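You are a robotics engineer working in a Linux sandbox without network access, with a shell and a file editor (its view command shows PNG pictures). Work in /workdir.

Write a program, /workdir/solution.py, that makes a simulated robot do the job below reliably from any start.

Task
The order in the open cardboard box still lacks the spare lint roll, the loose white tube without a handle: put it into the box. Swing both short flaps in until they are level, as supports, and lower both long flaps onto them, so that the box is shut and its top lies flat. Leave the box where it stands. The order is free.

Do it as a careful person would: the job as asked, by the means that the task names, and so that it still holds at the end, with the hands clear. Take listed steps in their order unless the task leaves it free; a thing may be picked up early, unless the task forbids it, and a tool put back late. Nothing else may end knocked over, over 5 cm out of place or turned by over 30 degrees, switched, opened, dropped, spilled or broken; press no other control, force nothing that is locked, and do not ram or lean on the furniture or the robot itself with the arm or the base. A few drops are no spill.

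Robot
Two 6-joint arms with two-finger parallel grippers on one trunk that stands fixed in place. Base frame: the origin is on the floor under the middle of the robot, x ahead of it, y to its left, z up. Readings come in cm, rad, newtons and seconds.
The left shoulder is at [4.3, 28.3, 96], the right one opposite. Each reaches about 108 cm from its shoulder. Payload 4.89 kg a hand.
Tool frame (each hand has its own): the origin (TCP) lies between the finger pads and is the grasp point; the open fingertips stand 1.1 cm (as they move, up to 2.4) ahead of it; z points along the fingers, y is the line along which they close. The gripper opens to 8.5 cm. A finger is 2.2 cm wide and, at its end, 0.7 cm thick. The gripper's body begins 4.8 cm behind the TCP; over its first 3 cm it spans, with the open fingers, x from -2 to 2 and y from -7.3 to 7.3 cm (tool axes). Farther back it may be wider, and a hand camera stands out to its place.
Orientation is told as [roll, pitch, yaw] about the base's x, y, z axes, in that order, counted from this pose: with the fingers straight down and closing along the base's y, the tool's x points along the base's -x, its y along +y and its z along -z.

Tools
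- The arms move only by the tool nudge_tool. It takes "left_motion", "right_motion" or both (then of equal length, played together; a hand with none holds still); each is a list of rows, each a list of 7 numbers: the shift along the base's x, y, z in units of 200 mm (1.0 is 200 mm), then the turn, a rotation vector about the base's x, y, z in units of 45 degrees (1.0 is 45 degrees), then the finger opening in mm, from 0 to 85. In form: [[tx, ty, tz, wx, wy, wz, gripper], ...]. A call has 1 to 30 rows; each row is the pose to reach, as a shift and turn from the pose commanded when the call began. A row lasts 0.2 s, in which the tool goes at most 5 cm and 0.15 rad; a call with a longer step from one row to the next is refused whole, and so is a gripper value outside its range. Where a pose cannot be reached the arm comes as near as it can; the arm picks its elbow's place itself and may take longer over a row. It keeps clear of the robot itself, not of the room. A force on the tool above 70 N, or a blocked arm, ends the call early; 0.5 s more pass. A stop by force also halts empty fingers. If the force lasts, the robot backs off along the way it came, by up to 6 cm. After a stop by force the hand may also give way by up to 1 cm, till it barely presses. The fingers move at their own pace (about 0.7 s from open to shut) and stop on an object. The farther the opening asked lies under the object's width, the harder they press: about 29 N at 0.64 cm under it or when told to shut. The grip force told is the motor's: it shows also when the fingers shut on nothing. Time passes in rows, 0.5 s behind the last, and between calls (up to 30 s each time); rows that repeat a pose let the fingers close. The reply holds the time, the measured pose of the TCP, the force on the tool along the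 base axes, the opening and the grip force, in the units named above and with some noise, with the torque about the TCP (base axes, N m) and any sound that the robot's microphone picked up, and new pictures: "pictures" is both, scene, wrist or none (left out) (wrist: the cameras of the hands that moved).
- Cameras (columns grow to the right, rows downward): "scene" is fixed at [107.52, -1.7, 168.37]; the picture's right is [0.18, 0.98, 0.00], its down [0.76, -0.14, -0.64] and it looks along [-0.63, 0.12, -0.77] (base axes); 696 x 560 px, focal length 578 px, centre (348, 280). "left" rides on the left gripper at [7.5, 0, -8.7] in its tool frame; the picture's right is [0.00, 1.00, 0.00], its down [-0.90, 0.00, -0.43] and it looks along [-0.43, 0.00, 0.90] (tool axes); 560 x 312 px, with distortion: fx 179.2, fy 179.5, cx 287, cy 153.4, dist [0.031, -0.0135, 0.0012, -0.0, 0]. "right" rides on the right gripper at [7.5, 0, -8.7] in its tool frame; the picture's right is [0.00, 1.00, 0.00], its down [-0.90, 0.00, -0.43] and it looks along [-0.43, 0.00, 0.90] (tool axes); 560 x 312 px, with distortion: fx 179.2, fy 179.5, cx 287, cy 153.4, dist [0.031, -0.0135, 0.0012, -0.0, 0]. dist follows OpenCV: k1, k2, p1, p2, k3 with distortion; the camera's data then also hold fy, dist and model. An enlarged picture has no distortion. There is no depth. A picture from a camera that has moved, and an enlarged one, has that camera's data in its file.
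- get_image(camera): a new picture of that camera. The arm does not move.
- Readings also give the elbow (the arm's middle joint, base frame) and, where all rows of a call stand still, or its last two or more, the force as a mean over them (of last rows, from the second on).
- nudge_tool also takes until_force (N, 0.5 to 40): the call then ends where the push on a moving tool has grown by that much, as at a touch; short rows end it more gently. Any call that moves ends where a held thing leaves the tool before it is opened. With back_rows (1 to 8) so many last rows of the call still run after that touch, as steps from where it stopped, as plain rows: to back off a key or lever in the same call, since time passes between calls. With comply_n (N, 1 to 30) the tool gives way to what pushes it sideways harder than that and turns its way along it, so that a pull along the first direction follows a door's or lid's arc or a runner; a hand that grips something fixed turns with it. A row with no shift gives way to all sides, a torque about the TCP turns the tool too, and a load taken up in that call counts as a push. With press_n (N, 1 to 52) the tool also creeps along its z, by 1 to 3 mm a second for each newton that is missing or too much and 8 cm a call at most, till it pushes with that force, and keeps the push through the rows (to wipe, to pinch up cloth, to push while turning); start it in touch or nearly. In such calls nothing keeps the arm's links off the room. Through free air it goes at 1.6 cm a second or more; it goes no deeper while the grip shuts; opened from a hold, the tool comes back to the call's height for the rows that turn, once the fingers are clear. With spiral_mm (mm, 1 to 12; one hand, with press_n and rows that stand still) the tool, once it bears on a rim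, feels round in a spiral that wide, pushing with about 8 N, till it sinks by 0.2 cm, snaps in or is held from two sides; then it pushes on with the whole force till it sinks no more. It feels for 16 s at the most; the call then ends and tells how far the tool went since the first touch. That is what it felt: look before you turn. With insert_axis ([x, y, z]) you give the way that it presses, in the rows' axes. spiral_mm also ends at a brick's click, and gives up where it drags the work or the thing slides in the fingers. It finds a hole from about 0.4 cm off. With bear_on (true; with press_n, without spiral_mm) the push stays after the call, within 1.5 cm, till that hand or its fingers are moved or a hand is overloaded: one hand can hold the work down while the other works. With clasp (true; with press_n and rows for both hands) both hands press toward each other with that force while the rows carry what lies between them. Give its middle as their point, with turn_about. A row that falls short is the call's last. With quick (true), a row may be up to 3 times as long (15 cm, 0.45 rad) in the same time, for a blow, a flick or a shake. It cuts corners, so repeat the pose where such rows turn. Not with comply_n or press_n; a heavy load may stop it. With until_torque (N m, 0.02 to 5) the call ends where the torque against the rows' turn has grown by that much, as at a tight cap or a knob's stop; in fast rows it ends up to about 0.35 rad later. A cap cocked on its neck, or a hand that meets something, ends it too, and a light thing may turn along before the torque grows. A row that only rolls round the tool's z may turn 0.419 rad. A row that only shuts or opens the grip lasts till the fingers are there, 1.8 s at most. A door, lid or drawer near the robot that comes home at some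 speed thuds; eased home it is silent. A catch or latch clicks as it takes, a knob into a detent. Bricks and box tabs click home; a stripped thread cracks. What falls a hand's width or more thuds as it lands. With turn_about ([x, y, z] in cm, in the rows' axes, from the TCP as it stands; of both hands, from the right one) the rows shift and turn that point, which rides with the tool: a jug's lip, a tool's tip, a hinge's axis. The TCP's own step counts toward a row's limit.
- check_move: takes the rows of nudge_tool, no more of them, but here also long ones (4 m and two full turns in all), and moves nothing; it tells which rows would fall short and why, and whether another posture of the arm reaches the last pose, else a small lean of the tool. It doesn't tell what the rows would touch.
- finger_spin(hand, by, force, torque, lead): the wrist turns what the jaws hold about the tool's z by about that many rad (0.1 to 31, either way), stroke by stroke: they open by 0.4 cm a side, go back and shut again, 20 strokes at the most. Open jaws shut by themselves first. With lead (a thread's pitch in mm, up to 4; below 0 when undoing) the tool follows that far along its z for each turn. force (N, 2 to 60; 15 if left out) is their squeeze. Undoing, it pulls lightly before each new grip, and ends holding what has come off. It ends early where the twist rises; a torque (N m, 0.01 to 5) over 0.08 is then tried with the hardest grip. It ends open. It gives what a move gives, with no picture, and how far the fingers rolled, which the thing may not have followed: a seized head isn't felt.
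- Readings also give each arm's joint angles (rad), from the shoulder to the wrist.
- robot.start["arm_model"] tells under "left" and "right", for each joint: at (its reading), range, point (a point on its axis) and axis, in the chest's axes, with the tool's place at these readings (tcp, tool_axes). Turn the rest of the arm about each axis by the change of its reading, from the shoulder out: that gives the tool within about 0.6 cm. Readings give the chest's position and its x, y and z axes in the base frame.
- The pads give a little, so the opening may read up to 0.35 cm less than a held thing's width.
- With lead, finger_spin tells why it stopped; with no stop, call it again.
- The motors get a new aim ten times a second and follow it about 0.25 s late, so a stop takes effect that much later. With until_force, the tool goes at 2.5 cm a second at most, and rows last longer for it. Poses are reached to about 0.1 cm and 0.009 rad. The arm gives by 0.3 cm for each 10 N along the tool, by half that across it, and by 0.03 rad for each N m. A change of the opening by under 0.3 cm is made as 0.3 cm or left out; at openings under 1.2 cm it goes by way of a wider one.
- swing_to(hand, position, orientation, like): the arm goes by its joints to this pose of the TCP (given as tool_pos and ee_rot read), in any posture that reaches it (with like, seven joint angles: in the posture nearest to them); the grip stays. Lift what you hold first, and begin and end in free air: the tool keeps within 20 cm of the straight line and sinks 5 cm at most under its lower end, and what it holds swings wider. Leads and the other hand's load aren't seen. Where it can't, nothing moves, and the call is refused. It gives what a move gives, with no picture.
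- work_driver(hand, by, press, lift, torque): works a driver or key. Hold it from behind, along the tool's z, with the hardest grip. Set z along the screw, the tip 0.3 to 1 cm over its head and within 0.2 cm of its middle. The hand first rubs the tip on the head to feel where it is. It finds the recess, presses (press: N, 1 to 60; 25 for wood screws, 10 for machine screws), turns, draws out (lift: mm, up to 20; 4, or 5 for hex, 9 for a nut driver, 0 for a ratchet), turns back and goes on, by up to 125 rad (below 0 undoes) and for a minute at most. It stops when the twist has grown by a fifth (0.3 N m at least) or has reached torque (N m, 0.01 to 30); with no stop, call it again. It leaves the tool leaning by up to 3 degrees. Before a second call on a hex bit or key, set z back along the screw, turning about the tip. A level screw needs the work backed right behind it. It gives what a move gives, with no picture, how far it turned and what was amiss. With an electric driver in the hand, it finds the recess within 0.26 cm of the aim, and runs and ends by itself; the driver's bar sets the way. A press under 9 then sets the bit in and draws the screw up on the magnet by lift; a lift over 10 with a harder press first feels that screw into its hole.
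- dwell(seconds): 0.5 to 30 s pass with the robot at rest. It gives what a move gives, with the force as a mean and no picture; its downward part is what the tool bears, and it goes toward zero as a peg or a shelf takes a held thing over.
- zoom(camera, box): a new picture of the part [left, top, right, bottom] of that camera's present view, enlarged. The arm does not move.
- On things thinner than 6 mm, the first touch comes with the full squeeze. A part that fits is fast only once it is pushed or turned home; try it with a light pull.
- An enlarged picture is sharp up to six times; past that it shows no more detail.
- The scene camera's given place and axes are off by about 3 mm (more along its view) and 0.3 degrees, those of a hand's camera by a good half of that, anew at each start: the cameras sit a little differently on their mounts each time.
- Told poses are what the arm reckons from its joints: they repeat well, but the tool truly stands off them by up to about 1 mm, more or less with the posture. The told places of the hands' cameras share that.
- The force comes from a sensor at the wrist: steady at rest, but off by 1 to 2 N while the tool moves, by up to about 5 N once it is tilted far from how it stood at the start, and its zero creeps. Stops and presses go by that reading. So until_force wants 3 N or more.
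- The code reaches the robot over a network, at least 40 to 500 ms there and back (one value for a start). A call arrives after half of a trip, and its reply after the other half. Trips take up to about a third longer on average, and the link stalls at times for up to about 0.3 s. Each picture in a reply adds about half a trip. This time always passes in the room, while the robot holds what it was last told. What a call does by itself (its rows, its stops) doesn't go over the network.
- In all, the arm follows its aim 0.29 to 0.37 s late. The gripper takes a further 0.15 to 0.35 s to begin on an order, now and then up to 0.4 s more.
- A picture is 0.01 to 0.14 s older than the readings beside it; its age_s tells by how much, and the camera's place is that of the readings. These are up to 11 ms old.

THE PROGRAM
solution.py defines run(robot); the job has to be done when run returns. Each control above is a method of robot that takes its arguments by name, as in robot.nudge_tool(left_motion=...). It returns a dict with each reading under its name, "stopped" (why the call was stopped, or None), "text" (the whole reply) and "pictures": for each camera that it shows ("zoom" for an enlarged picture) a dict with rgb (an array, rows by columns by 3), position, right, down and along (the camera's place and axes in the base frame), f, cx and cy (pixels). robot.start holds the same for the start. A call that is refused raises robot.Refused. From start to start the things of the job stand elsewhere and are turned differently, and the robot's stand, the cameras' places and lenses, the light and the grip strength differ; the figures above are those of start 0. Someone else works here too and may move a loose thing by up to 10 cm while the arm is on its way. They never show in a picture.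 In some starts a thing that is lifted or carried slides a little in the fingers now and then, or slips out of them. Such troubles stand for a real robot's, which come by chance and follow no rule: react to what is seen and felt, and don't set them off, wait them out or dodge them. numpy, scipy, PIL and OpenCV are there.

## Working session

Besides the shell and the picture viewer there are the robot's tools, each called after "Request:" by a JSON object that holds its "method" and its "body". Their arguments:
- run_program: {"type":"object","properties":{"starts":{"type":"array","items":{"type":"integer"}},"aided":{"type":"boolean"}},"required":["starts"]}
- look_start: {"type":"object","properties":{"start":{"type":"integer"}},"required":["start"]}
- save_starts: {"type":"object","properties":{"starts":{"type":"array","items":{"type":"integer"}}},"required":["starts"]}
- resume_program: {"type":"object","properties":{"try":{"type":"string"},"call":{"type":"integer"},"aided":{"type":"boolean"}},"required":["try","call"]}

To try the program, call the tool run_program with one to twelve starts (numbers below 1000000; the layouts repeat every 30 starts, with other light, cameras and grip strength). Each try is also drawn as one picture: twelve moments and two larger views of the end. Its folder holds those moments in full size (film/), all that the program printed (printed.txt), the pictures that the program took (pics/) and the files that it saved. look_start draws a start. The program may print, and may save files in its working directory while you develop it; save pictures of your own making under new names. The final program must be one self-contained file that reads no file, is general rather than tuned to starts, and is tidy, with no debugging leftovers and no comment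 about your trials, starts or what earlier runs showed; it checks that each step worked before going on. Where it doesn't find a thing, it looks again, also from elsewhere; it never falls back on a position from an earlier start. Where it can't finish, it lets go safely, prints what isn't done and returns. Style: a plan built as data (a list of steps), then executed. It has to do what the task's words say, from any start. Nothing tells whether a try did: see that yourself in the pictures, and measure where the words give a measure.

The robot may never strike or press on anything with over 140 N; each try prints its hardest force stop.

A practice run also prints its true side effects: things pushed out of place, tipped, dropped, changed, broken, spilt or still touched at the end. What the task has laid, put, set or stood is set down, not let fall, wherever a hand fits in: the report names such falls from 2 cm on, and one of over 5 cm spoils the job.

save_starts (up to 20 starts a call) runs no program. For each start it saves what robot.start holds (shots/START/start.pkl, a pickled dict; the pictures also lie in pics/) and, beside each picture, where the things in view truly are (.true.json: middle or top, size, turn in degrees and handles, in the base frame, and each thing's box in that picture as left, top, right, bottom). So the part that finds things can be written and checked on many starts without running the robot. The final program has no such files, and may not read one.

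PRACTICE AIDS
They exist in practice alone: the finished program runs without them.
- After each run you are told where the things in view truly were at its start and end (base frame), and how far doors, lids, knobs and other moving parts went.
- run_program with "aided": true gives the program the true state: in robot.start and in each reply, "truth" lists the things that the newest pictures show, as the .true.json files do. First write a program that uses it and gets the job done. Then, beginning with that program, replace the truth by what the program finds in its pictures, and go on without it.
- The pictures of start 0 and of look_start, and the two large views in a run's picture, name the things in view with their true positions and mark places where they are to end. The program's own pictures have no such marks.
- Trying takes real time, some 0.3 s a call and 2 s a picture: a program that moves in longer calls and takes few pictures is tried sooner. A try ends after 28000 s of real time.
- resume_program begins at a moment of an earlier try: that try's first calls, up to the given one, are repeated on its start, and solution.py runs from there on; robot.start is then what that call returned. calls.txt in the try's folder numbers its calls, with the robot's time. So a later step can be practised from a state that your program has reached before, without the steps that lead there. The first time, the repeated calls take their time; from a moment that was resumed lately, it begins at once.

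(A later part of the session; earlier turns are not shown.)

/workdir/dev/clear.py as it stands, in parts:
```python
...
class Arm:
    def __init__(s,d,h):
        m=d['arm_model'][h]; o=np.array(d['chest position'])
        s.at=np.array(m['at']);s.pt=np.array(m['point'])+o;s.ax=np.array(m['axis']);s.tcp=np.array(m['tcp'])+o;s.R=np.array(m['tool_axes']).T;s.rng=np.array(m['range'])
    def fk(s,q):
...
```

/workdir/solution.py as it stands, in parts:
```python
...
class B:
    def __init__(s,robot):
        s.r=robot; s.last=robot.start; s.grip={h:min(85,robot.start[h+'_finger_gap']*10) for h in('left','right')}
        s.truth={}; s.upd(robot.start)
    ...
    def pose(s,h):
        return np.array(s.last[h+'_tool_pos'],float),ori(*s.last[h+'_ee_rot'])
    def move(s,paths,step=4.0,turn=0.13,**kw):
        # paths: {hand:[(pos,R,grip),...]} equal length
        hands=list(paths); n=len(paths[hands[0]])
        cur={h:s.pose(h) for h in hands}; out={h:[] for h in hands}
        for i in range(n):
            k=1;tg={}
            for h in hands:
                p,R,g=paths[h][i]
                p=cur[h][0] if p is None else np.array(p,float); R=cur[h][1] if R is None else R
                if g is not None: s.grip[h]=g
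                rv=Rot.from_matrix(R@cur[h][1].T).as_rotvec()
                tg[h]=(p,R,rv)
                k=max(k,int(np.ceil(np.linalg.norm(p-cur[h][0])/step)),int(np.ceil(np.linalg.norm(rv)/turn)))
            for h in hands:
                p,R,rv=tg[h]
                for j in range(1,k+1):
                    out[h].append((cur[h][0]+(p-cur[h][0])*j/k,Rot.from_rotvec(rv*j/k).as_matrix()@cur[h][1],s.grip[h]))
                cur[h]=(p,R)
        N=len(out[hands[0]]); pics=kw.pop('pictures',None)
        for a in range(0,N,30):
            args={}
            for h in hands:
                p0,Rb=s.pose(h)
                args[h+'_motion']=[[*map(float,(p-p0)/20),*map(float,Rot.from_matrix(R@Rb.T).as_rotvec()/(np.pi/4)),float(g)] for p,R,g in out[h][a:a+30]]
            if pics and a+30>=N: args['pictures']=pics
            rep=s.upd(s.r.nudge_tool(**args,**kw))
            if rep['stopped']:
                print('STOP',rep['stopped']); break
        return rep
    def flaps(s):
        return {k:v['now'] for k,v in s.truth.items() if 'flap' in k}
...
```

```bash
cd /workdir; cat > dev/p1_core.py <<'E'
"""Puts the spare lint roll into the open carton and shuts the carton's four flaps.

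Lengths are in cm and angles in degrees, in the robot's base frame, unless a name says otherwise.
"""
from dataclasses import dataclass, replace
from functools import cached_property
from itertools import product

import cv2
import numpy as np
from scipy import ndimage
from scipy.optimize import least_squares, minimize
from scipy.spatial.transform import Rotation

HANDS = ("left", "right")
UP = np.array([0.0, 0.0, 1.0])
FINGERS_DOWN = np.diag([-1.0, 1.0, -1.0])
OPEN = 8.5            # widest opening of the fingers
TIP = 2.4             # shut fingertips ahead of the TCP
BOARD = 0.5           # thickness of the corrugated board
LEVEL = -90.0         # a flap's angle when shut; 0 is upright, above 0 it leans outward
ROLL_RADIUS = 2.35
ROLL_BORE = 1.9
ROLL_LENGTH = 10.0


class Failure(Exception):
    """A step cannot be completed."""


def unit(vector):
    return vector / np.maximum(np.linalg.norm(vector, axis=-1, keepdims=True), 1e-9)


def turn(axis, degrees):
    return cv2.Rodrigues(np.radians(degrees) * np.asarray(axis, float))[0]


def heading(degrees):
    return np.array([np.cos(np.radians(degrees)), np.sin(np.radians(degrees)), 0.0])


def hand_axes(yaw=0.0, lean=0.0):
    """Tool axes with the fingers down, leaned about their closing line and turned by yaw."""
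    return turn(UP, yaw) @ FINGERS_DOWN @ turn([0, 1, 0], lean)


# ---------------------------------------------------------------- the robot

class Arm:
    """Kinematics of one arm, and its shape as a set of balls."""

    LEAST_ELBOW_BEND = 0.45   # rad

    def __init__(self, start, hand):
        model = start["arm_model"][hand]
        origin, axes = np.array(start["chest position"]), np.array(start["chest axes"])
        self.rest = np.array(model["at"])
        self.limits = np.array(model["range"]).T
        self.points = origin + np.array(model["point"]) @ axes
        self.axes = np.array(model["axis"]) @ axes
        self.tcp = origin + np.array(model["tcp"]) @ axes
        self.tool = (np.array(model["tool_axes"]) @ axes).T

    def forward(self, joints):
        """The joints' points and axes, the TCP and the tool's axes at these joint angles."""
        rotation, shift, points, axes = np.eye(3), np.zeros(3), [], []
        for point, axis, change in zip(self.points, self.axes, joints - self.rest):
            points.append(rotation @ point + shift)
            axes.append(rotation @ axis)
            rotation = rotation @ turn(axis, np.degrees(change))
            shift = points[-1] - rotation @ point
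        return np.array(points), np.array(axes), rotation @ self.tcp + shift, rotation @ self.tool

    def inverse(self, position, tool):
        """Joint angles for a pose, or None where it is out of easy reach."""
        joints = self.rest
        for _ in range(30):
            points, axes, tcp, now = self.forward(joints)
            error = np.r_[position - tcp, 30 * Rotation.from_matrix(tool @ now.T).as_rotvec()]
            if np.linalg.norm(error) < 0.05:
                return joints if joints[3] > self.LEAST_ELBOW_BEND else None
            jacobian = np.r_[np.cross(axes, tcp - points).T, 30 * axes.T]
            step = jacobian.T @ np.linalg.solve(jacobian @ jacobian.T + np.eye(6), error)
            joints = np.clip(joints + step / max(1.0, 2 * np.abs(step).max()), *self.limits)
        return None

    def balls(self, joints, gap):
        """Rows of x, y, z, radius that cover the arm and its hand."""
        points, _, tcp, tool = self.forward(np.asarray(joints))
        shoulder, elbow, wrist, bend = points[1], points[3], points[4], points[5]
        head = tcp + tool[:, 2] * ((bend - tcp) @ tool[:, 2])
        across = bend - wrist
        links = [(shoulder, elbow + across, 5.8), (elbow, wrist, 4.0),
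                 (wrist - 0.16 * across, bend, 4.2), (bend, head, 4.2),
                 (head - 2 * tool[:, 2], tcp - 10 * tool[:, 2], 4.3)]
        rows = [[*centre, radius] for first, last, radius in links
                for centre in np.linspace(first, last, 2 + int(np.linalg.norm(last - first) / 2))]
        hand = [(8.0, 0, -9.8, 3.1), (-4.6, 0, -10.3, 3.3)]
        for side in (-1, 1):
            pad, tip = side * (gap / 2 + 0.4), TIP - 1.3 * (gap / OPEN) ** 2
            hand += [(0, pad, tip - 0.9, 1.2), (0, pad, tip - 2.2, 1.3),
                     (0, pad + side * 0.6, tip - 3.8, 1.6), (0, pad + side * 1.2, tip - 5.5, 2.0),
                     (0, side * (3.8 + gap / 6), -6.3, 2.4)]
        return np.array(rows + [[*(tcp + tool @ ball[:3]), ball[3]] for ball in hand])

    def clearance(self, poses, gap, carton):
        """The least room between arm and carton over these poses; -inf if one is out of reach."""
        least = np.inf
        for position, tool in poses:
            joints = self.inverse(position, tool)
            if joints is None:
                return -np.inf
            balls = self.balls(joints, gap)
            least = min(least, (carton.distance(balls[:, :3]) - balls[:, 3]).min())
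        return least


class Rig:
    """The robot, driven by absolute poses."""

    MOST_ROWS = 30

    def __init__(self, robot):
        self.robot = robot
        self.readings = dict(robot.start)
        self.arms = {hand: Arm(robot.start, hand) for hand in HANDS}
        self.opening = {hand: float(np.clip(self.gap(hand), 0, OPEN)) for hand in HANDS}

    def position(self, hand):
        return np.array(self.readings[hand + "_tool_pos"], float)

    def tool(self, hand):
        return Rotation.from_euler("xyz", self.readings[hand + "_ee_rot"]).as_matrix() @ FINGERS_DOWN

    def gap(self, hand):
        return self.readings[hand + "_finger_gap"]

    def squeeze(self, hand):
        return self.readings[hand + "_finger_force"]

    def play(self, hand, poses, **options):
        """Runs poses as rows and returns why they were stopped, or None."""
        for first in range(0, len(poses), self.MOST_ROWS):
            origin, axes = self.position(hand), self.tool(hand)
            rows = [np.r_[(position - origin) / 20,
                          Rotation.from_matrix(tool @ axes.T).as_rotvec(degrees=True) / 45,
                          10 * self.opening[hand]].tolist()
                    for position, tool in poses[first:first + self.MOST_ROWS]]
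            reply = self.robot.nudge_tool(**{hand + "_motion": rows}, **options)
            self.readings.update(reply)
            if reply["stopped"]:
                return reply["stopped"]
        return None

    def move(self, hand, waypoints, step=4.0, **options):
        """Goes through the waypoints in straight lines, at most `step` cm a row."""
        poses = [(self.position(hand), self.tool(hand))]
        for waypoint in waypoints:
            poses += between(poses[-1], waypoint, step)
        return self.play(hand, poses[1:], **options)

    def feel_down(self, hand, height, step=0.2, force=4.0):
        """Lowers the TCP slowly toward a height and tells whether something stopped it."""
        goal = np.r_[self.position(hand)[:2], height]
        return self.move(hand, [(goal, self.tool(hand))], step, until_force=force) is not None

    def grip(self, hand, opening):
        self.opening[hand] = float(np.clip(opening, 0, OPEN))
        self.play(hand, [(self.position(hand), self.tool(hand))] * 3)

    def view(self, picture):
        balls = [self.arms[hand].balls(self.readings[hand + "_joint angles"], self.gap(hand))
                 for hand in HANDS]
        return View(picture, np.vstack(balls))

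    def look(self, cameras=("scene",) + HANDS):
        views = []
        for camera in cameras:
            reply = self.robot.get_image(camera=camera)
            views.append(self.view(reply["pictures"][camera]))
        return views


def between(first, last, step, turn_step=7.0):
    """Evenly spaced poses after `first`, up to and including `last`."""
    shift = last[0] - first[0]
    swing = Rotation.from_matrix(last[1] @ first[1].T).as_rotvec(degrees=True)
    count = int(max(np.linalg.norm(shift) / step, np.linalg.norm(swing) / turn_step)) + 1
    return [(first[0] + shift * k / count, turn(swing, k / count) @ first[1])
            for k in range(1, count + 1)]


# ---------------------------------------------------------------- the things

@dataclass(frozen=True)
class Panel:
    """A wall or flap: it reaches `half` both ways along its hinge and `length` away from it."""
    hinge: np.ndarray
    along: np.ndarray
    away: np.ndarray
    half: float
    length: float

    def point(self, along, away):
        """A point by its fractions: -1 to 1 along the hinge, 0 to 1 away from it."""
        return self.hinge + self.along * self.half * along + self.away * self.length * away


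@dataclass(frozen=True)
class Carton:
    """Sides 0 and 2 bear the long flaps, 1 and 3 the short ones; side 0 faces along `yaw`.

    The default measures are the carton's nominal ones, from which the fit to the pictures begins.
    """
    x: float = 0.0
    y: float = 0.0
    rim: float = 0.0
    yaw: float = 0.0
    width: float = 31.4
    length: float = 40.4
    depth: float = 21.2
    flap_length: float = 15.6
    angles: tuple = (5.0, 5.0, 5.0, 5.0)

    @property
    def middle(self):
        return np.array([self.x, self.y, self.rim])

    @property
    def table(self):
        return self.rim - self.depth

    @property
    def top(self):
        return self.rim + self.flap_length

    def outward(self, side):
        return heading(self.yaw + 90 * side)

    def wall(self, side):
        short = side % 2
        span, reach = (self.width, self.length) if short else (self.length, self.width)
        hinge = self.middle + self.outward(side) * reach / 2 - UP * BOARD * short
        return Panel(hinge, self.outward(side + 1), -UP, span / 2, hinge[2] - self.table)

    def flap(self, side):
        angle = np.radians(self.angles[side])
        wall = self.wall(side)
        away = self.outward(side) * np.sin(angle) + UP * np.cos(angle)
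        return replace(wall, away=away, half=wall.half - BOARD / 2, length=self.flap_length)

    def with_flap(self, side, angle):
        return replace(self, angles=self.angles[:side] + (angle,) + self.angles[side + 1:])

    @cached_property
    def panels(self):
        return [part(side) for side in range(4) for part in (self.wall, self.flap)]

    def distance(self, points):
        """How far each point is from the nearest wall or flap."""
        distances = []
        for panel in self.panels:
            offset = points - panel.hinge
            nearest = (np.outer(np.clip(offset @ panel.along, -panel.half, panel.half), panel.along)
                       + np.outer(np.clip(offset @ panel.away, 0, panel.length), panel.away))
            distances.append(np.linalg.norm(offset - nearest, axis=1))
        return np.min(distances, axis=0)

    def surrounds(self, points, margin=0.0):
        """Whether each point lies within the walls, seen from above."""
        offset = points - self.middle
        return ((np.abs(offset @ self.outward(0)) < self.width / 2 + margin)
                & (np.abs(offset @ self.outward(1)) < self.length / 2 + margin))

    def hides(self, eye, points):
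        """Whether a wall or flap stands between the eye and each point."""
        rays = points - eye
        just_short = 1 - 1.0 / np.linalg.norm(rays, axis=-1)
        hidden = np.zeros(points.shape[:-1], bool)
        for panel in self.panels:
            normal, offset = np.cross(panel.along, panel.away), eye - panel.hinge
            share = -(offset @ normal) / (rays @ normal + 1e-9)
            along = offset @ panel.along + share * (rays @ panel.along)
            away = offset @ panel.away + share * (rays @ panel.away)
            hidden |= ((share > 0) & (share < just_short) & (np.abs(along) < panel.half)
                       & (away > 0) & (away < panel.length))
        return hidden


@dataclass(frozen=True)
class Roll:
    centre: np.ndarray
    axis: np.ndarray

    @property
    def upright(self):
        return abs(self.axis[2]) > 0.7

    @property
    def half_height(self):
        return ROLL_LENGTH / 2 if self.upright else ROLL_RADIUS


E
cat > dev/aided1.py <<'E'
class View:
    def __init__(s,*a): pass
import pickle
class Rec:
    def __init__(s,robot):
        s._r=robot; s.start=robot.start; s.Refused=robot.Refused; s.truth={}; s.log=[]; s.state={}; s.tag='start'; s.note('start',robot.start)
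    def note(s,name,rep):
        for t in rep.get('truth') or []: s.truth[t['name'].replace('dispatch carton ','')]=t
        s.state.update({k:v for k,v in rep.items() if k not in('pictures','truth','text')})
        if rep.get('stopped'): print('   stop:',s.tag,rep['t'],rep['stopped'][:110])
        for l in rep['text'].split('\n'):
            if 'sound' in l or 'heard' in l or 'microphone' in l: print('   ',s.tag,l)
        if rep.get('pictures'): s.log.append(dict(tag=s.tag,state=dict(s.state),pictures=rep['pictures'],truth=dict(s.truth),seen=[t['name'] for t in rep.get('truth') or []]))
        return rep
    def __getattr__(s,n):
        return lambda **k: s.note(n,getattr(s._r,n)(**k))
    def save(s): pickle.dump(s.log,open('log.pkl','wb'))
NAMES=['back','left','front','right']
def true_carton(T):
    p=np.array([T[n+' flap']['pivot'] for n in NAMES]); c=p.mean(0); d=p[1]-p[3]
    return Carton(c[0],c[1],p[0][2],np.degrees(np.arctan2(-d[0],d[1])),angles=tuple(T[n+' flap']['now'] for n in NAMES))
def tip_on(carton,side,angle):
    a=np.radians(angle);h=carton.wall(side).hinge;out=carton.outward(side);F=carton.flap_length
    if angle>0: return h+out*(F*np.sin(a)+1.2)+UP*(F*np.cos(a)-3.5)
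    r=F-3.5
    return h+out*(r*np.sin(a)+1.2*np.cos(a))+UP*(r*np.cos(a)-BOARD/2*np.sin(a))
def park(rig,h,carton):
    s=1 if h=='left' else -1
    p=rig.position(h);z=carton.top+16
    rig.move(h,[(np.r_[p[:2],max(p[2],carton.top+7)],rig.tool(h)),(np.array([carton.x-14,carton.y+s*34,z]),hand_axes())])
def fold(rig,carton,side):
    now=carton.angles[side];out=carton.outward(side)
    arc=[tip_on(carton,side,a) for a in np.linspace(now,LEVEL+7,18)]
    st=arc[0]+out*3.5; tips=[np.r_[st[:2],carton.top+3.5],st]+arc
    best=None
    for lean in (0,10,20,30):
        for h in sorted(HANDS,key=lambda h:np.linalg.norm(rig.arms[h].points[0]-st)):
            R=hand_axes(0,-lean)
            poses=[(t-R[:,2]*TIP,R) for t in tips]
            if best is None and all(rig.arms[h].inverse(*p) is not None for p in poses): best=h,lean,poses
    h,lean,poses=best
    rig.opening[h]=0
    rig.move(h,poses[:1]); rig.move(h,poses[1:],2.0)
    t=rig.feel_down(h,rig.position(h)[2]-3,0.15,5)
    print('fold',NAMES[side],h,lean,poses[0][1][:,2].round(2),t,'tip over hinge',(rig.position(h)+rig.tool(h)[:,2]*TIP)[2]-carton.wall(side).hinge[2])
    park(rig,h,carton)
def run(robot):
    rec=Rec(robot)
    try: go(rec)
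    finally: rec.save()
def go(rec):
    rig=Rig(rec);carton=true_carton(rec.truth)
    for h in HANDS: rig.opening[h]=0; park(rig,h,carton)
    rec.tag='parked';rig.look()
    fold(rig,carton,3); rec.tag='fold3';rig.look(); carton=true_carton(rec.truth);print(carton.angles)
    h='right';arm=rig.arms[h]
    for attempt in range(4):
        T=rec.truth['spare lint roll'];print('roll',T);c=np.array(T['centre'])
        if T['tilt']>20: print('lying'); break
        g=c+UP*3
        opts=[(min(3,arm.clearance([(g+UP*dz,hand_axes(y,l)) for dz in (0,8,16,24)],OPEN,carton))-abs(y)/200-abs(l)/20,y,l) for y in (0,-45,45,90,-90) for l in (0,10,-10)]
        _,y,l=max(opts);R=hand_axes(y,l);print('grasp',max(opts))
        rig.opening[h]=OPEN
        rig.move(h,[(np.r_[g[:2],carton.top+7],R),(g+UP*16,R)]);rec.tag='above';rig.look(['scene',h])
        if np.linalg.norm(rec.truth['spare lint roll']['centre']-c)>0.3: print('MOVED above');rig.move(h,[(np.r_[g[:2],carton.top+7],R)]);continue
        rig.move(h,[(g+UP*6,R)]);rec.tag='hover';rig.look([h])
        if np.linalg.norm(rec.truth['spare lint roll']['centre']-c)>0.3: print('MOVED hover');rig.move(h,[(np.r_[g[:2],carton.top+7],R)]);continue
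        rig.feel_down(h,g[2],0.5,6);rec.tag='at';rig.look([h])
        if np.linalg.norm(rec.truth['spare lint roll']['centre']-c)>0.3: print('MOVED at');rig.move(h,[(np.r_[g[:2],carton.top+7],R)]);continue
        rig.grip(h,4.0);print('grip',rig.gap(h),rig.squeeze(h),rig.readings['t'])
        rec.tag='gripped';rig.look([h])
        opts=[(arm.clearance([(carton.middle+[dx,dy,z-carton.rim],hand_axes(y,l)) for z in (84,87,90)],6.2,carton)-abs(y)/200,dx,dy,y) for dx in (0,2,4,6) for dy in (2,3,4,5,6,7) for y in (0,-45,45)]
        cl,dx,dy,y=max(opts);print('place',max(opts));P=carton.middle+[dx,dy,0];R2=hand_axes(y,l)
        z=carton.rim+13
        gate=carton.middle+carton.outward(3)*(carton.length/2+10)+[2,0,0]
        ok=True
        for name,w in (('lift',[(np.r_[g[:2],z],R)]),('carry',[(np.r_[gate[:2],z],R2),(np.r_[P[:2],z],R2)]),('lower',[(np.r_[P[:2],89],R2)])):
            rec.tag=name;s=rig.move(h,w,3.0);rig.look(['scene',h]);T=rec.truth['spare lint roll']
            print(name,rig.readings['t'],rig.gap(h),rig.squeeze(h),rig.position(h),(T['centre']-rig.position(h)).round(1),T['tilt'])
            if s or rig.squeeze(h)<1: ok=False;break
        if not ok:
            rig.opening[h]=OPEN;park(rig,h,carton);rec.tag='lost';rig.look();continue
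        t=rig.feel_down(h,81,0.25,4);print('touch',t,rig.position(h))
        rig.grip(h,6.2);rig.move(h,[(rig.position(h)+UP*5,R2)],1.5);rig.move(h,[(np.r_[P[:2],carton.rim+5],R2)],3)
        rec.tag='placed';rig.look(['scene',h]);print(rec.truth['spare lint roll'],true_carton(rec.truth).angles)
        park(rig,h,carton);break
    for side in (1,0,2):
        fold(rig,carton,side); rec.tag=f'fold{side}';rig.look(); carton=true_carton(rec.truth);print(carton.angles)
E
cat dev/p1_core.py dev/aided1.py > solution.py; python3 -c "import solution;print(solution.hand_axes(0,-20)[:,2])"
```

```text
[ 0.34202014  0.         -0.93969262]
```

Request:
{"method": "run_program", "body": {"starts": [0,4], "aided": true}}

```text
start 0: the program crashed; ended at 74 s after 47 calls; force stops 0; side effects: none; picture: runs/004_start0/film.png
truly, at the start (base frame, cm): spare lint roll middle [62.6, -16.7, 79.0], turned 14.0 degrees; carton top [59.0, 12.0, 74.6], turned -90.0 degrees; dispatch carton left flap middle [59.0, 33.1, 102.5], turned to 7.0 degrees (shut -90.0, open 60.0); dispatch carton right flap middle [59.0, -8.9, 102.6], turned to 5.0 degrees (shut -90.0, open 60.0); dispatch carton back flap middle [75.2, 12.0, 103.0], turned to 4.0 degrees (shut -90.0, open 60.0); dispatch carton front flap middle [42.5, 12.0, 103.0], turned to 6.0 degrees (shut -90.0, open 60.0)
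truly, at the end (base frame, cm): spare lint roll middle [65.0, 17.0, 81.4], turned -31.0 degrees; carton top [59.0, 12.0, 74.6], turned -90.0 degrees; dispatch carton left flap middle [59.0, 27.2, 100.8], turned to -39.0 degrees (shut -90.0, open 60.0); dispatch carton right flap middle [59.0, -0.4, 94.8], turned to -90.0 degrees (shut -90.0, open 60.0); dispatch carton back flap middle [75.2, 12.0, 103.0], turned to 4.0 degrees (shut -90.0, open 60.0); dispatch carton front flap middle [42.5, 12.0, 103.0], turned to 6.0 degrees (shut -90.0, open 60.0); dispatch carton middle [59.0, 12.0, 84.4], turned -90.0 degrees; bagged green shirt middle [59.0, 12.0, 75.5], turned -90.0 degrees
truly, parts that move: dispatch carton left flap turns from -90 (shut) to 60 (open) degrees: 7 at the start, -39 to 7 on the way, -39 at the end; dispatch carton right flap turns from -90 (shut) to 60 (open) degrees: 5 at the start, -90 to 5 on the way, -90 at the end; dispatch carton back flap turns from -90 (shut) to 60 (open) degrees: 4 at the start, 4 to 4 on the way, 4 at the end; dispatch carton front flap turns from -90 (shut) to 60 (open) degrees: 6 at the start, 6 to 6 on the way, 6 at the end; kitchen scale tare button slides from 0 (shut) to 2 (open) mm: -0 at the start, -0 to -0 on the way, -0 at the end
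   stop: parked 17.4 stopped in row 14 (right hand): the force on the tool changed by as much as was asked; the commanded pose now 
fold right right 0 [ 0.  0. -1.] True tip over hinge 0.1799999999999926
(4.0, 7.0, 6.0, -90.0)
roll {'name': 'spare lint roll', 'centre': [62.6, -16.7, 79.0], 'size': [4.7, 4.7, 10.0], 'yaw': 14.0, 'tilt': 0, 'foot_top_z': [74.0, 84.0]}
grasp (np.float64(2.1778666774876654), 45, -10)
grip 4.32 10.3 33.4
place (np.float64(2.290409568626628), 6, 5, 0)
lift 37.0 4.28 9.6 [ 62.6  -16.74 108.18] [ 0.  0. -3.] 0
carry 42.2 4.28 10.2 [ 64.95  17.01 108.22] [-0. -0. -3.] 0
lower 45.0 4.28 9.4 [65.08 17.01 89.  ] [-0.1 -0.  -3.1] 0
   stop: lower 50.5 stopped in row 21 (right hand): the force on the tool changed by as much as was asked; the commanded pose now 
touch True [65.06 16.97 84.47]
{'name': 'spare lint roll', 'centre': [65.0, 17.0, 81.4], 'size': [4.7, 4.7, 10.0], 'yaw': -31.0, 'tilt': 0, 'foot_top_z': [76.4, 86.4]} (4.0, 7.0, 6.0, -90.0)
fold left left 0 [ 0.  0. -1.] False tip over hinge 9.460106798567907
(4.0, -39.0, 6.0, -90.0)
Traceback (most recent call last):
  File "solution.py", line 353, in run
    try: go(rec)
         ~~^^^^^
  File "solution.py", line 392, in go
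    fold(rig,carton,side); rec.tag=f'fold{side}';rig.look(); carton=true_carton(rec.truth);print(carton.angles)
    ~~~~^^^^^^^^^^^^^^^^^
  File "solution.py", line 347, in fold
    rig.move(h,poses[:1]); rig.move(h,poses[1:],2.0)
                           ~~~~~~~~^^^^^^^^^^^^^^^^^
  File "solution.py", line 161, in move
    return self.play(hand, poses[1:], **options)
           ~~~~~~~~~^^^^^^^^^^^^^^^^^^^^^^^^^^^^
  File "solution.py", line 150, in play
    reply = self.robot.nudge_tool(**{hand + "_motion": rows}, **options)
  File "solution.py", line 320, in <lambda>
    return lambda **k: s.note(n,getattr(s._r,n)(**k))
                                ~~~~~~~~~~~~~~~^^^^^
Refused: row 1 steps farther than a row can; nothing moved

start 4: the program ran to its end; ended at 91 s after 58 calls; force stops 0; side effects: carton was pushed out of place; picture: runs/004_start4/film.png
truly, at the start (base frame, cm): spare lint roll middle [56.8, -27.2, 79.0], turned -41.0 degrees; dispatch carton left flap middle [64.0, 28.1, 102.5], turned to 7.0 degrees (shut -90.0, open 60.0); dispatch carton right flap middle [64.0, -13.9, 102.6], turned to 5.0 degrees (shut -90.0, open 60.0); dispatch carton back flap middle [80.2, 7.0, 103.0], turned to 4.0 degrees (shut -90.0, open 60.0); dispatch carton front flap middle [47.5, 7.0, 103.0], turned to 6.0 degrees (shut -90.0, open 60.0)
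truly, at the end (base frame, cm): spare lint roll middle [75.3, 10.9, 81.4], turned -86.0 degrees; carton top [69.3, 7.0, 74.6], turned -90.0 degrees; dispatch carton left flap middle [69.3, 21.3, 99.9], turned to -48.5 degrees (shut -90.0, open 60.0); dispatch carton right flap middle [69.2, -5.3, 94.7], turned to -90.0 degrees (shut -90.0, open 60.0); dispatch carton back flap middle [85.5, 7.0, 103.0], turned to 4.0 degrees (shut -90.0, open 60.0); dispatch carton front flap middle [54.1, 7.1, 103.0], turned to -3.7 degrees (shut -90.0, open 60.0); dispatch carton middle [69.3, 7.0, 84.3], turned -90.0 degrees; bagged green shirt middle [69.3, 7.0, 75.5], turned -90.0 degrees
truly, parts that move: dispatch carton left flap turns from -90 (shut) to 60 (open) degrees: 7 at the start, -48.5 to 7 on the way, -48.5 at the end; dispatch carton right flap turns from -90 (shut) to 60 (open) degrees: 5 at the start, -90 to 5 on the way, -90 at the end; dispatch carton back flap turns from -90 (shut) to 60 (open) degrees: 4 at the start, 4 to 4 on the way, 4 at the end; dispatch carton front flap turns from -90 (shut) to 60 (open) degrees: 6 at the start, -3.8 to 6 on the way, -3.7 at the end
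   stop: parked 17.4 stopped in row 15 (right hand): the force on the tool changed by as much as was asked; the commanded pose now 
fold right right 0 [ 0.  0. -1.] True tip over hinge 0.20999999999999375
(4.0, 7.0, 6.0, -90.0)
roll {'name': 'spare lint roll', 'centre': [56.8, -27.2, 79.0], 'size': [4.7, 4.7, 10.0], 'yaw': -41.0, 'tilt': 0, 'foot_top_z': [74.0, 84.0]}
grasp (3.0, 0, 0)
grip 4.32 8.4 31.6
place (np.float64(1.7224546003495562), 6, 4, -45)
lift 34.7 4.32 8.3 [ 56.8  -27.12 108.15] [ 0.1  0.  -3.1] 0
carry 39.8 4.32 8.4 [ 70.02  11.02 108.15] [ 0.1 -0.  -3.1] 0
lower 42.4 4.32 8.6 [69.97 10.91 89.01] [ 0.  -0.  -3.1] 0
   stop: lower 47.5 stopped in row 21 (right hand): the force on the tool changed by as much as was asked; the commanded pose now 
touch True [70.06 10.93 84.54]
{'name': 'spare lint roll', 'centre': [70.1, 10.9, 81.4], 'size': [4.7, 4.7, 10.0], 'yaw': -86.0, 'tilt': 0, 'foot_top_z': [76.4, 86.4]} (4.0, 7.0, 6.0, -90.0)
fold left left 0 [ 0.  0. -1.] False tip over hinge 8.306920467466469
(4.0, -48.4, 6.0, -90.0)
   stop: fold1 72.2 stopped in row 4 (left hand): the force on the tool changed by as much as was asked (hand on the other arm); t
fold back left 20 [ 0.34  0.   -0.94] True tip over hinge 22.727875398469024
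(4.0, -48.4, 6.0, -90.0)
fold front left 0 [ 0.  0. -1.] False tip over hinge 7.940021599935207
(4.0, -48.5, -3.7, -90.0)
```

View /workdir/runs/004_start4/film.png

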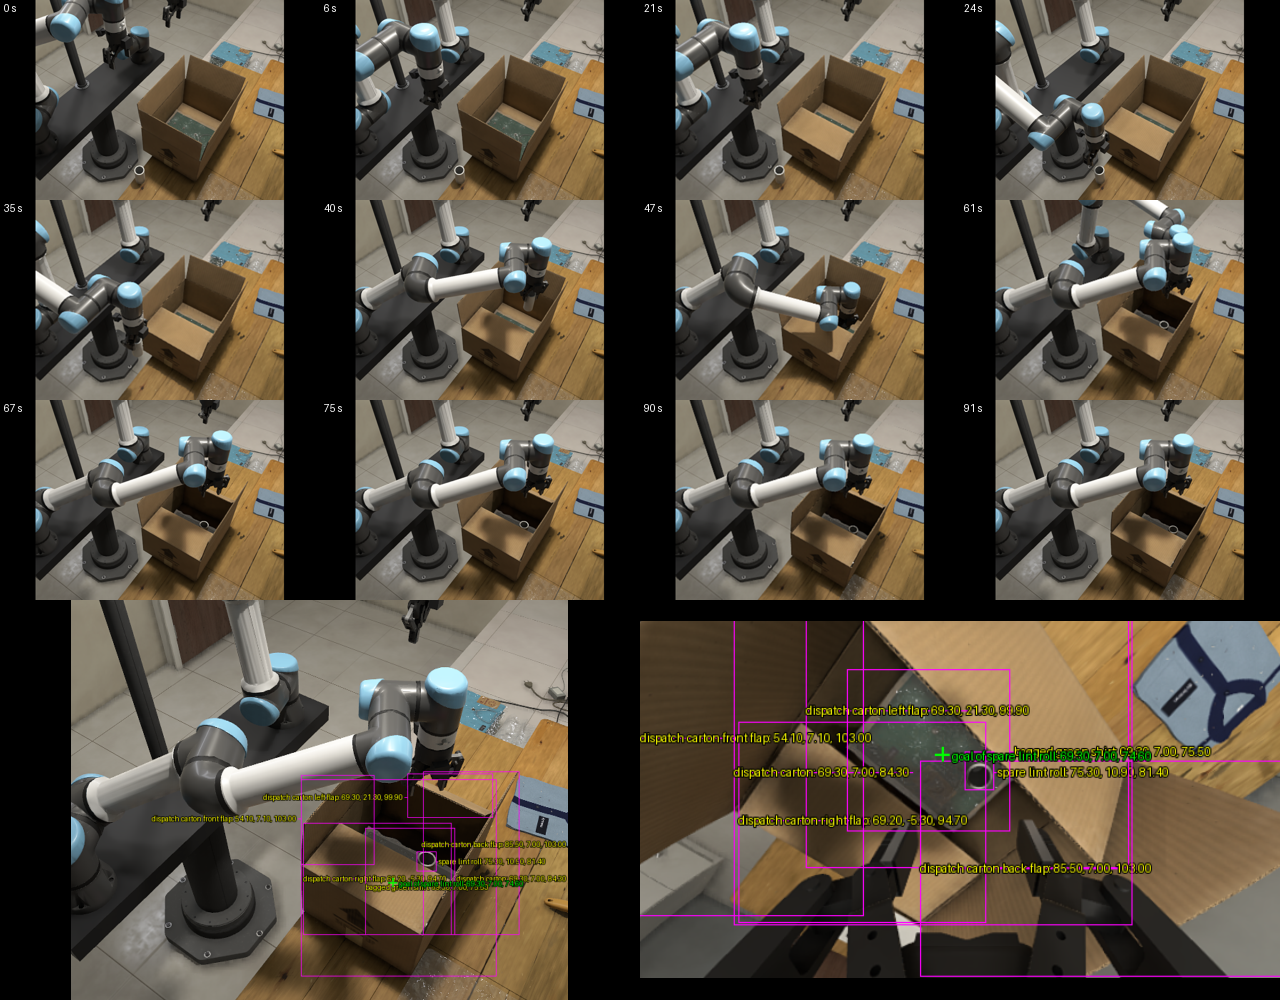

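```bash
cd /workdir; python3 -c "
import pickle
L=pickle.load(open('runs/004_start4/log.pkl','rb'))
for e in L: print(e['tag'],e['state']['t'],list(e['pictures']),e['state']['left_tool_pos'],e['state']['right_tool_pos'],e['pictures'].get('left',{}).get('position'))
print(L[-1]['state'])
"; head -30 runs/002_start10/printed.txt | cut -c1-700; tail -22 runs/004_start4/calls.txt
```

```text
start 0.0 ['scene', 'right', 'left'] [40.43, 24.77, 129.56] [37.47, -10.14, 128.5] [ 32.96  24.76 138.33]
parked 6.1 ['scene'] [49.99, 41.05, 126.83] [50.05, -27.02, 126.73] None
parked 6.1 ['left'] [49.99, 41.05, 126.83] [50.05, -27.02, 126.73] [ 42.52  41.05 135.6 ]
parked 6.1 ['right'] [49.99, 41.05, 126.83] [50.05, -27.02, 126.73] None
fold3 20.9 ['scene'] [49.99, 41.04, 126.83] [49.97, -27.04, 126.77] None
fold3 20.9 ['left'] [49.99, 41.04, 126.83] [49.97, -27.04, 126.77] [ 42.51  41.04 135.59]
fold3 20.9 ['right'] [49.99, 41.04, 126.83] [49.97, -27.04, 126.77] None
above 24.0 ['scene'] [49.99, 41.05, 126.83] [56.87, -27.22, 98.01] None
above 24.0 ['right'] [49.99, 41.05, 126.83] [56.87, -27.22, 98.01] None
hover 25.9 ['right'] [49.99, 41.04, 126.83] [56.79, -27.19, 88.0] None
at 29.5 ['right'] [49.99, 41.04, 126.83] [56.75, -27.23, 82.01] None
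gripped 31.6 ['right'] [49.98, 41.05, 126.83] [56.74, -27.23, 82.09] None
lift 34.7 ['scene'] [49.99, 41.04, 126.82] [56.8, -27.12, 108.15] None
lift 34.7 ['right'] [49.99, 41.04, 126.82] [56.8, -27.12, 108.15] None
carry 39.8 ['scene'] [49.99, 41.09, 126.82] [70.02, 11.02, 108.15] None
carry 39.8 ['right'] [49.99, 41.09, 126.82] [70.02, 11.02, 108.15] None
lower 42.4 ['scene'] [49.99, 41.04, 126.83] [69.97, 10.91, 89.01] None
lower 42.4 ['right'] [49.99, 41.04, 126.83] [69.97, 10.91, 89.01] None
placed 52.4 ['scene'] [49.99, 41.04, 126.82] [69.89, 10.98, 100.23] None
placed 52.4 ['right'] [49.99, 41.04, 126.82] [69.89, 10.98, 100.23] None
fold1 66.6 ['scene'] [49.74, 40.17, 125.64] [69.89, 10.93, 110.98] None
fold1 66.6 ['left'] [49.74, 40.17, 125.64] [69.89, 10.93, 110.98] [ 42.47  38.93 134.54]
fold1 66.6 ['right'] [49.74, 40.17, 125.64] [69.89, 10.93, 110.98] None
fold0 74.8 ['scene'] [49.96, 41.05, 126.85] [70.89, 11.07, 111.06] None
fold0 74.8 ['left'] [49.96, 41.05, 126.85] [70.89, 11.07, 111.06] [ 42.49  40.94 135.64]
fold0 74.8 ['right'] [49.96, 41.05, 126.85] [70.89, 11.07, 111.06] None
fold2 89.9 ['scene'] [49.97, 41.02, 126.79] [70.88, 11.04, 111.08] None
fold2 89.9 ['left'] [49.97, 41.02, 126.79] [70.88, 11.04, 111.08] [ 42.52  40.94 135.56]
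fold2 89.9 ['right'] [49.97, 41.02, 126.79] [70.88, 11.04, 111.08] None
{'stopped': None, 't': 89.9, 'left_tool_pos': [49.97, 41.02, 126.79], 'left_ee_rot': [-0.007, 0.002, 0.007], 'left_force': [-0.1, 0.0, 0.7], 'left_ft_torque': [0.0, 0.0, -0.03], 'left_finger_gap': 0.0, 'left_finger_force': 17.1, 'left_joint angles': [-0.29, -0.12, 0.0, 1.358, 1.234, 1.566, -0.284], 'left_elbow': [1.29, 39.9, 138.19], 'right_tool_pos': [70.88, 11.04, 111.08], 'right_ee_rot': [0.045, 0.054, -0.784], 'right_force': [-0.1, 0.3, 0.4], 'right_ft_torque': [-0.07, -0.02, -0.01], 'right_finger_gap': 6.29, 'right_finger_force': 0.1, 'right_joint angles': [0.506, 1.038, 0.0, 0.073, 1.141, 1.506, 1.292], 'right_elbow': [37.71, -23.6, 117.61], 'chest position': [-0.01, -0.02, 96.0], 'chest axes': [[1.0, 0.0001, 0.0], [-0.0001, 1.0, 0.0], [0.0, 0.0, 1.0]], 'arm_model': {'left': {'at': [0.10699, -0.22637, 0.0, 1.36694, 1.1397, 1.56923, 0.10629], 'range': [[-2.96706, 2.96706], [-1.65806, 1.95477], [0.0, 0.0], [0.03491, 2.86234], [-1.15192, 4.76475], [-2.96706, 2.96706], [-3.05433, 3.05433]], 'point': [[6.0, 42.0, 0.0], [4.53, 28.28, 0.0], [4.53, 28.28, 0.0], [-3.56, 42.32, 41.41], [31.86, 38.52, 57.77], [30.5, 25.89, 57.77], [40.44, 24.81, 47.76]], 'axis': [[0.0, 0.0, -1.0], [0.1068, 0.9943, 0.0], [0.0, 0.0, 0.0], [0.1068, 0.9943, 0.0], [-0.1068, -0.9943, 0.0], [0.9943, -0.1068, -0.0008], [0.0009, 0.0014, 1.0]], 'slides': [False, False, False, False, False, False, False], 'tcp': [40.42, 24.79, 33.56], 'tool_axes': [[-1.0, 0.0007, 0.0009], [0.0007, 1.0, -0.0014], [-0.0009, -0.0014, -1.0]]}, 'right': {'at': [0.48817, -0.08831, 0.0, 1.28439, 1.19625, 1.57115, 0.48852], 'range': [[-2.96706, 2.96706], [-1.65806, 1.95477], [0.0, 0.0], [0.03491, 2.86234], [-1.15192, 4.76475], [-2.96706, 2.96706], [-3.05433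, 3.05433]], 'point': [[6.0, -42.0, 0.0], [-0.47, -29.81, 0.0], [-0.47, -29.81, 0.0], [2.36, -43.14, 42.33], [34.58, -26.03, 56.69], [28.62, -14.82, 56.69], [37.46, -10.13, 46.69]], 'axis': [[0.0, 0.0, 1.0], [-0.469, 0.8832, 0.0], [0.0, 0.0, 0.0], [-0.469, 0.8832, 0.0], [0.469, -0.8832, 0.0], [-0.8832, -0.469, -0.0003], [0.0004, -0.0001, -1.0]], 'slides': [False, False, False, False, False, False, False], 'tcp': [37.47, -10.13, 32.48], 'tool_axes': [[-1.0, 0.0004, -0.0004], [0.0004, 1.0, -0.0001], [0.0004, -0.0001, -1.0]]}}, "left joints allow a turn about the tool's z of": [2.618, -3.316], "right joints allow a turn about the tool's z of": [1.745, -4.363], 'taken': '', 'stopped in row 15 (right hand)': "the force on the tool changed by as much as was asked; the commanded pose now lies on the row's line, as far along as the tool got", 'left_mean force': [-0.15, 0.58, 0.37], 'right_mean force': [-0.1, 0.34, 0.55], 'stopped in row 21 (right hand)': "the force on the tool changed by as much as was asked; the commanded pose now lies on the row's line, as far along as the tool got", 'right hand out of reach, approached as far as the arm can': 'row 4 (row 4: joint 3 at its end (1 is at the shoulder); short by 3.3 cm and 0.0 rad)', 'left hand out of reach, approached as far as the arm can': 'row 13 (row 13: the arm would meet the other arm; short by 0.9 cm and 0.0 rad)', 'stopped in row 4 (left hand)': "the force on the tool changed by as much as was asked (hand on the other arm); the commanded pose now lies on the row's line, as far along as the tool got"}
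<class 'list'> {'left flap': 7.0, 'right flap': 5.0, 'back flap': 4.0, 'front flap': 6.0}
/workdir/runs/002_start10 ['.link', 'solution.py', 'printed.txt', 'pics']
t: 2.3
left_tool_pos: [35.49, 15.51, 130.04]
left_ee_rot: [-0.002, 0.002, -0.003]
left_force: [-0.1, 0.6, 0.2]
left_ft_torque: [-0.07, 0.0, -0.02]
left_finger_gap: 8.51
left_finger_force: 0.0
left_joint angles: [0.386, -0.194, 0.0, 1.328, 1.133, 1.569, 0.382]
left_elbow: [-1.92, 44.42, 137.69]
right_tool_pos: [55.84, -43.23, 122.0]
right_ee_rot: [0.003, 0.0, 0.0]
right_force: [-0.5, -0.2, -0.6]
right_ft_torque: [0.02, -0.11, 0.0]
right_finger_gap: 8.51
right_finger_force: 0.1
right_joint angles: [-0.298, -0.009, 0.0, 1.382, 1.372, 1.567, -0.298]
right_elbow: [5.81, -41.21, 138.49]
right joints allow a turn about the tool's z of: [3.316, -2.618]
chest position: [0.0, -0.01, 95.98]
chest axes: [[1.0, 0.0, 0.0], [0.0, 1.0, -0.0001], [0.0, 0.0001, 1.0]]
dict_keys(['stopped', 'text', 't', 'left_tool_pos', 'left_ee_rot', 'left_force', 'left_ft_torque', 'left_finger_gap', 'left_finger_force', 'left_joint angles', 'left_elbow', 'right_tool_pos', 'right_ee_rot', 'right_force', 'right_ft_torque', 'right_finger_gap', 'right_finger_force', 'right_joint angles', 'right_elbow', "right joints allow a turn about the tool's z of", 'chest position', 'chest axes', 'truth', 'pictures'])
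1.97 times; it has an f, cx and cy of its own {'position': array([ 53.29, -43.16, 108.79]), 'right': array([7.e-04, 1.e+00, 1.e-04]), 'down': array([ 9.022e-01, -7.000e-04,  4.313e-01]), 'along': array([ 4.313e-01, -2.000e-04, -9.022e-01]), 'f': 352.4, 'cx': 293.4, 'cy': 104.7, 'age_s': 0.04, 'rgb': (312, 560, 3)}
[ 60.8 -43.2  79. ]
[ 60.8 -43.2  79. ]
52 5.24 0.1 [-0.1, -0.3, -0.1]
48 4.83 0.0 [0.0, -0.5, -0.3]
45 4.56 1.0 [-0.4, -0.2, 0.1]
42 4.45 6.3 [-0.2, 0.0, 0.5]
37 54.4 s nudge_tool
38 57.0 s nudge_tool
39 61.4 s nudge_tool
40 62.8 s nudge_tool
41 66.6 s nudge_tool
42 66.7 s get_image
43 66.9 s get_image
44 67.1 s get_image
45 69.8 s nudge_tool
46 70.8 s nudge_tool
47 72.2 s nudge_tool
48 74.8 s nudge_tool
49 74.9 s get_image
50 75.1 s get_image
51 75.3 s get_image
52 78.2 s nudge_tool
53 81.5 s nudge_tool
54 86.5 s nudge_tool
55 89.9 s nudge_tool
56 90.0 s get_image
57 90.2 s get_image
58 90.4 s get_image
```

```bash
cd /workdir; python3 - <<'E'
s=open('dev/p1_core.py').read()
s=s.replace("LEAST_ELBOW_BEND = 0.45","LEAST_ELBOW_BEND = 0.35")
s=s.replace('''        """Runs poses as rows and returns why they were stopped, or None."""
        for first in range(0, len(poses), self.MOST_ROWS):
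            origin, axes = self.position(hand), self.tool(hand)
''','''        """Runs poses as rows and returns why they were stopped, or None."""
        for first in range(0, len(poses), self.MOST_ROWS):
            batch = poses[first:first + self.MOST_ROWS]
            origin, axes = self.position(hand), self.tool(hand)
''').replace("for position, tool in poses[first:first + self.MOST_ROWS]]","for position, tool in batch]").replace('''                return reply["stopped"]
''','''                return reply["stopped"]
            if np.linalg.norm(self.position(hand) - batch[-1][0]) > 1.0:
                raise Failure(f"the {hand} hand fell short of its goal")
''')
open('dev/p1_core.py','w').write(s)
s=open('dev/aided1.py').read()
s=s.replace("rig.move(h,poses[1:],2.0)","rig.move(h,poses[1:],2.0,until_force=3.5)")
s=s.replace("z=carton.rim+13","z=carton.rim+12").replace("+10)+[2,0,0]","+10)")
s=s.replace("(np.r_[P[:2],z],R2)]),('lower',[(np.r_[P[:2],89],R2)])","(np.r_[carton.middle[:2],z],R2)]),('lower',[(P,R2),(np.r_[P[:2],89],R2)])")
s=s.replace("rig.move(h,[(np.r_[P[:2],carton.rim+5],R2)],3)","rig.move(h,[(P,R2),(np.r_[carton.middle[:2],z-3],R2)],3)")
s=s.replace("        park(rig,h,carton);break","        rig.move(h,[(np.r_[gate[:2],z],R2)]);rig.opening[h]=0;park(rig,h,carton);break")
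s=s.replace("if rep.get('stopped'): print","if rep.get('stopped') and 'as much as was asked;' not in rep['stopped']: print")
s=s.replace("print(carton.angles)","None").replace("print('roll',T)","None")
open('dev/aided1.py','w').write(s)
E
cat dev/p1_core.py dev/aided1.py > solution.py
cat >> solution.py <<'E'
import builtins
_f=open('out.txt','w')
def print(*a): builtins.print(*a,file=_f,flush=True)
E
```

```text
(no output)
```

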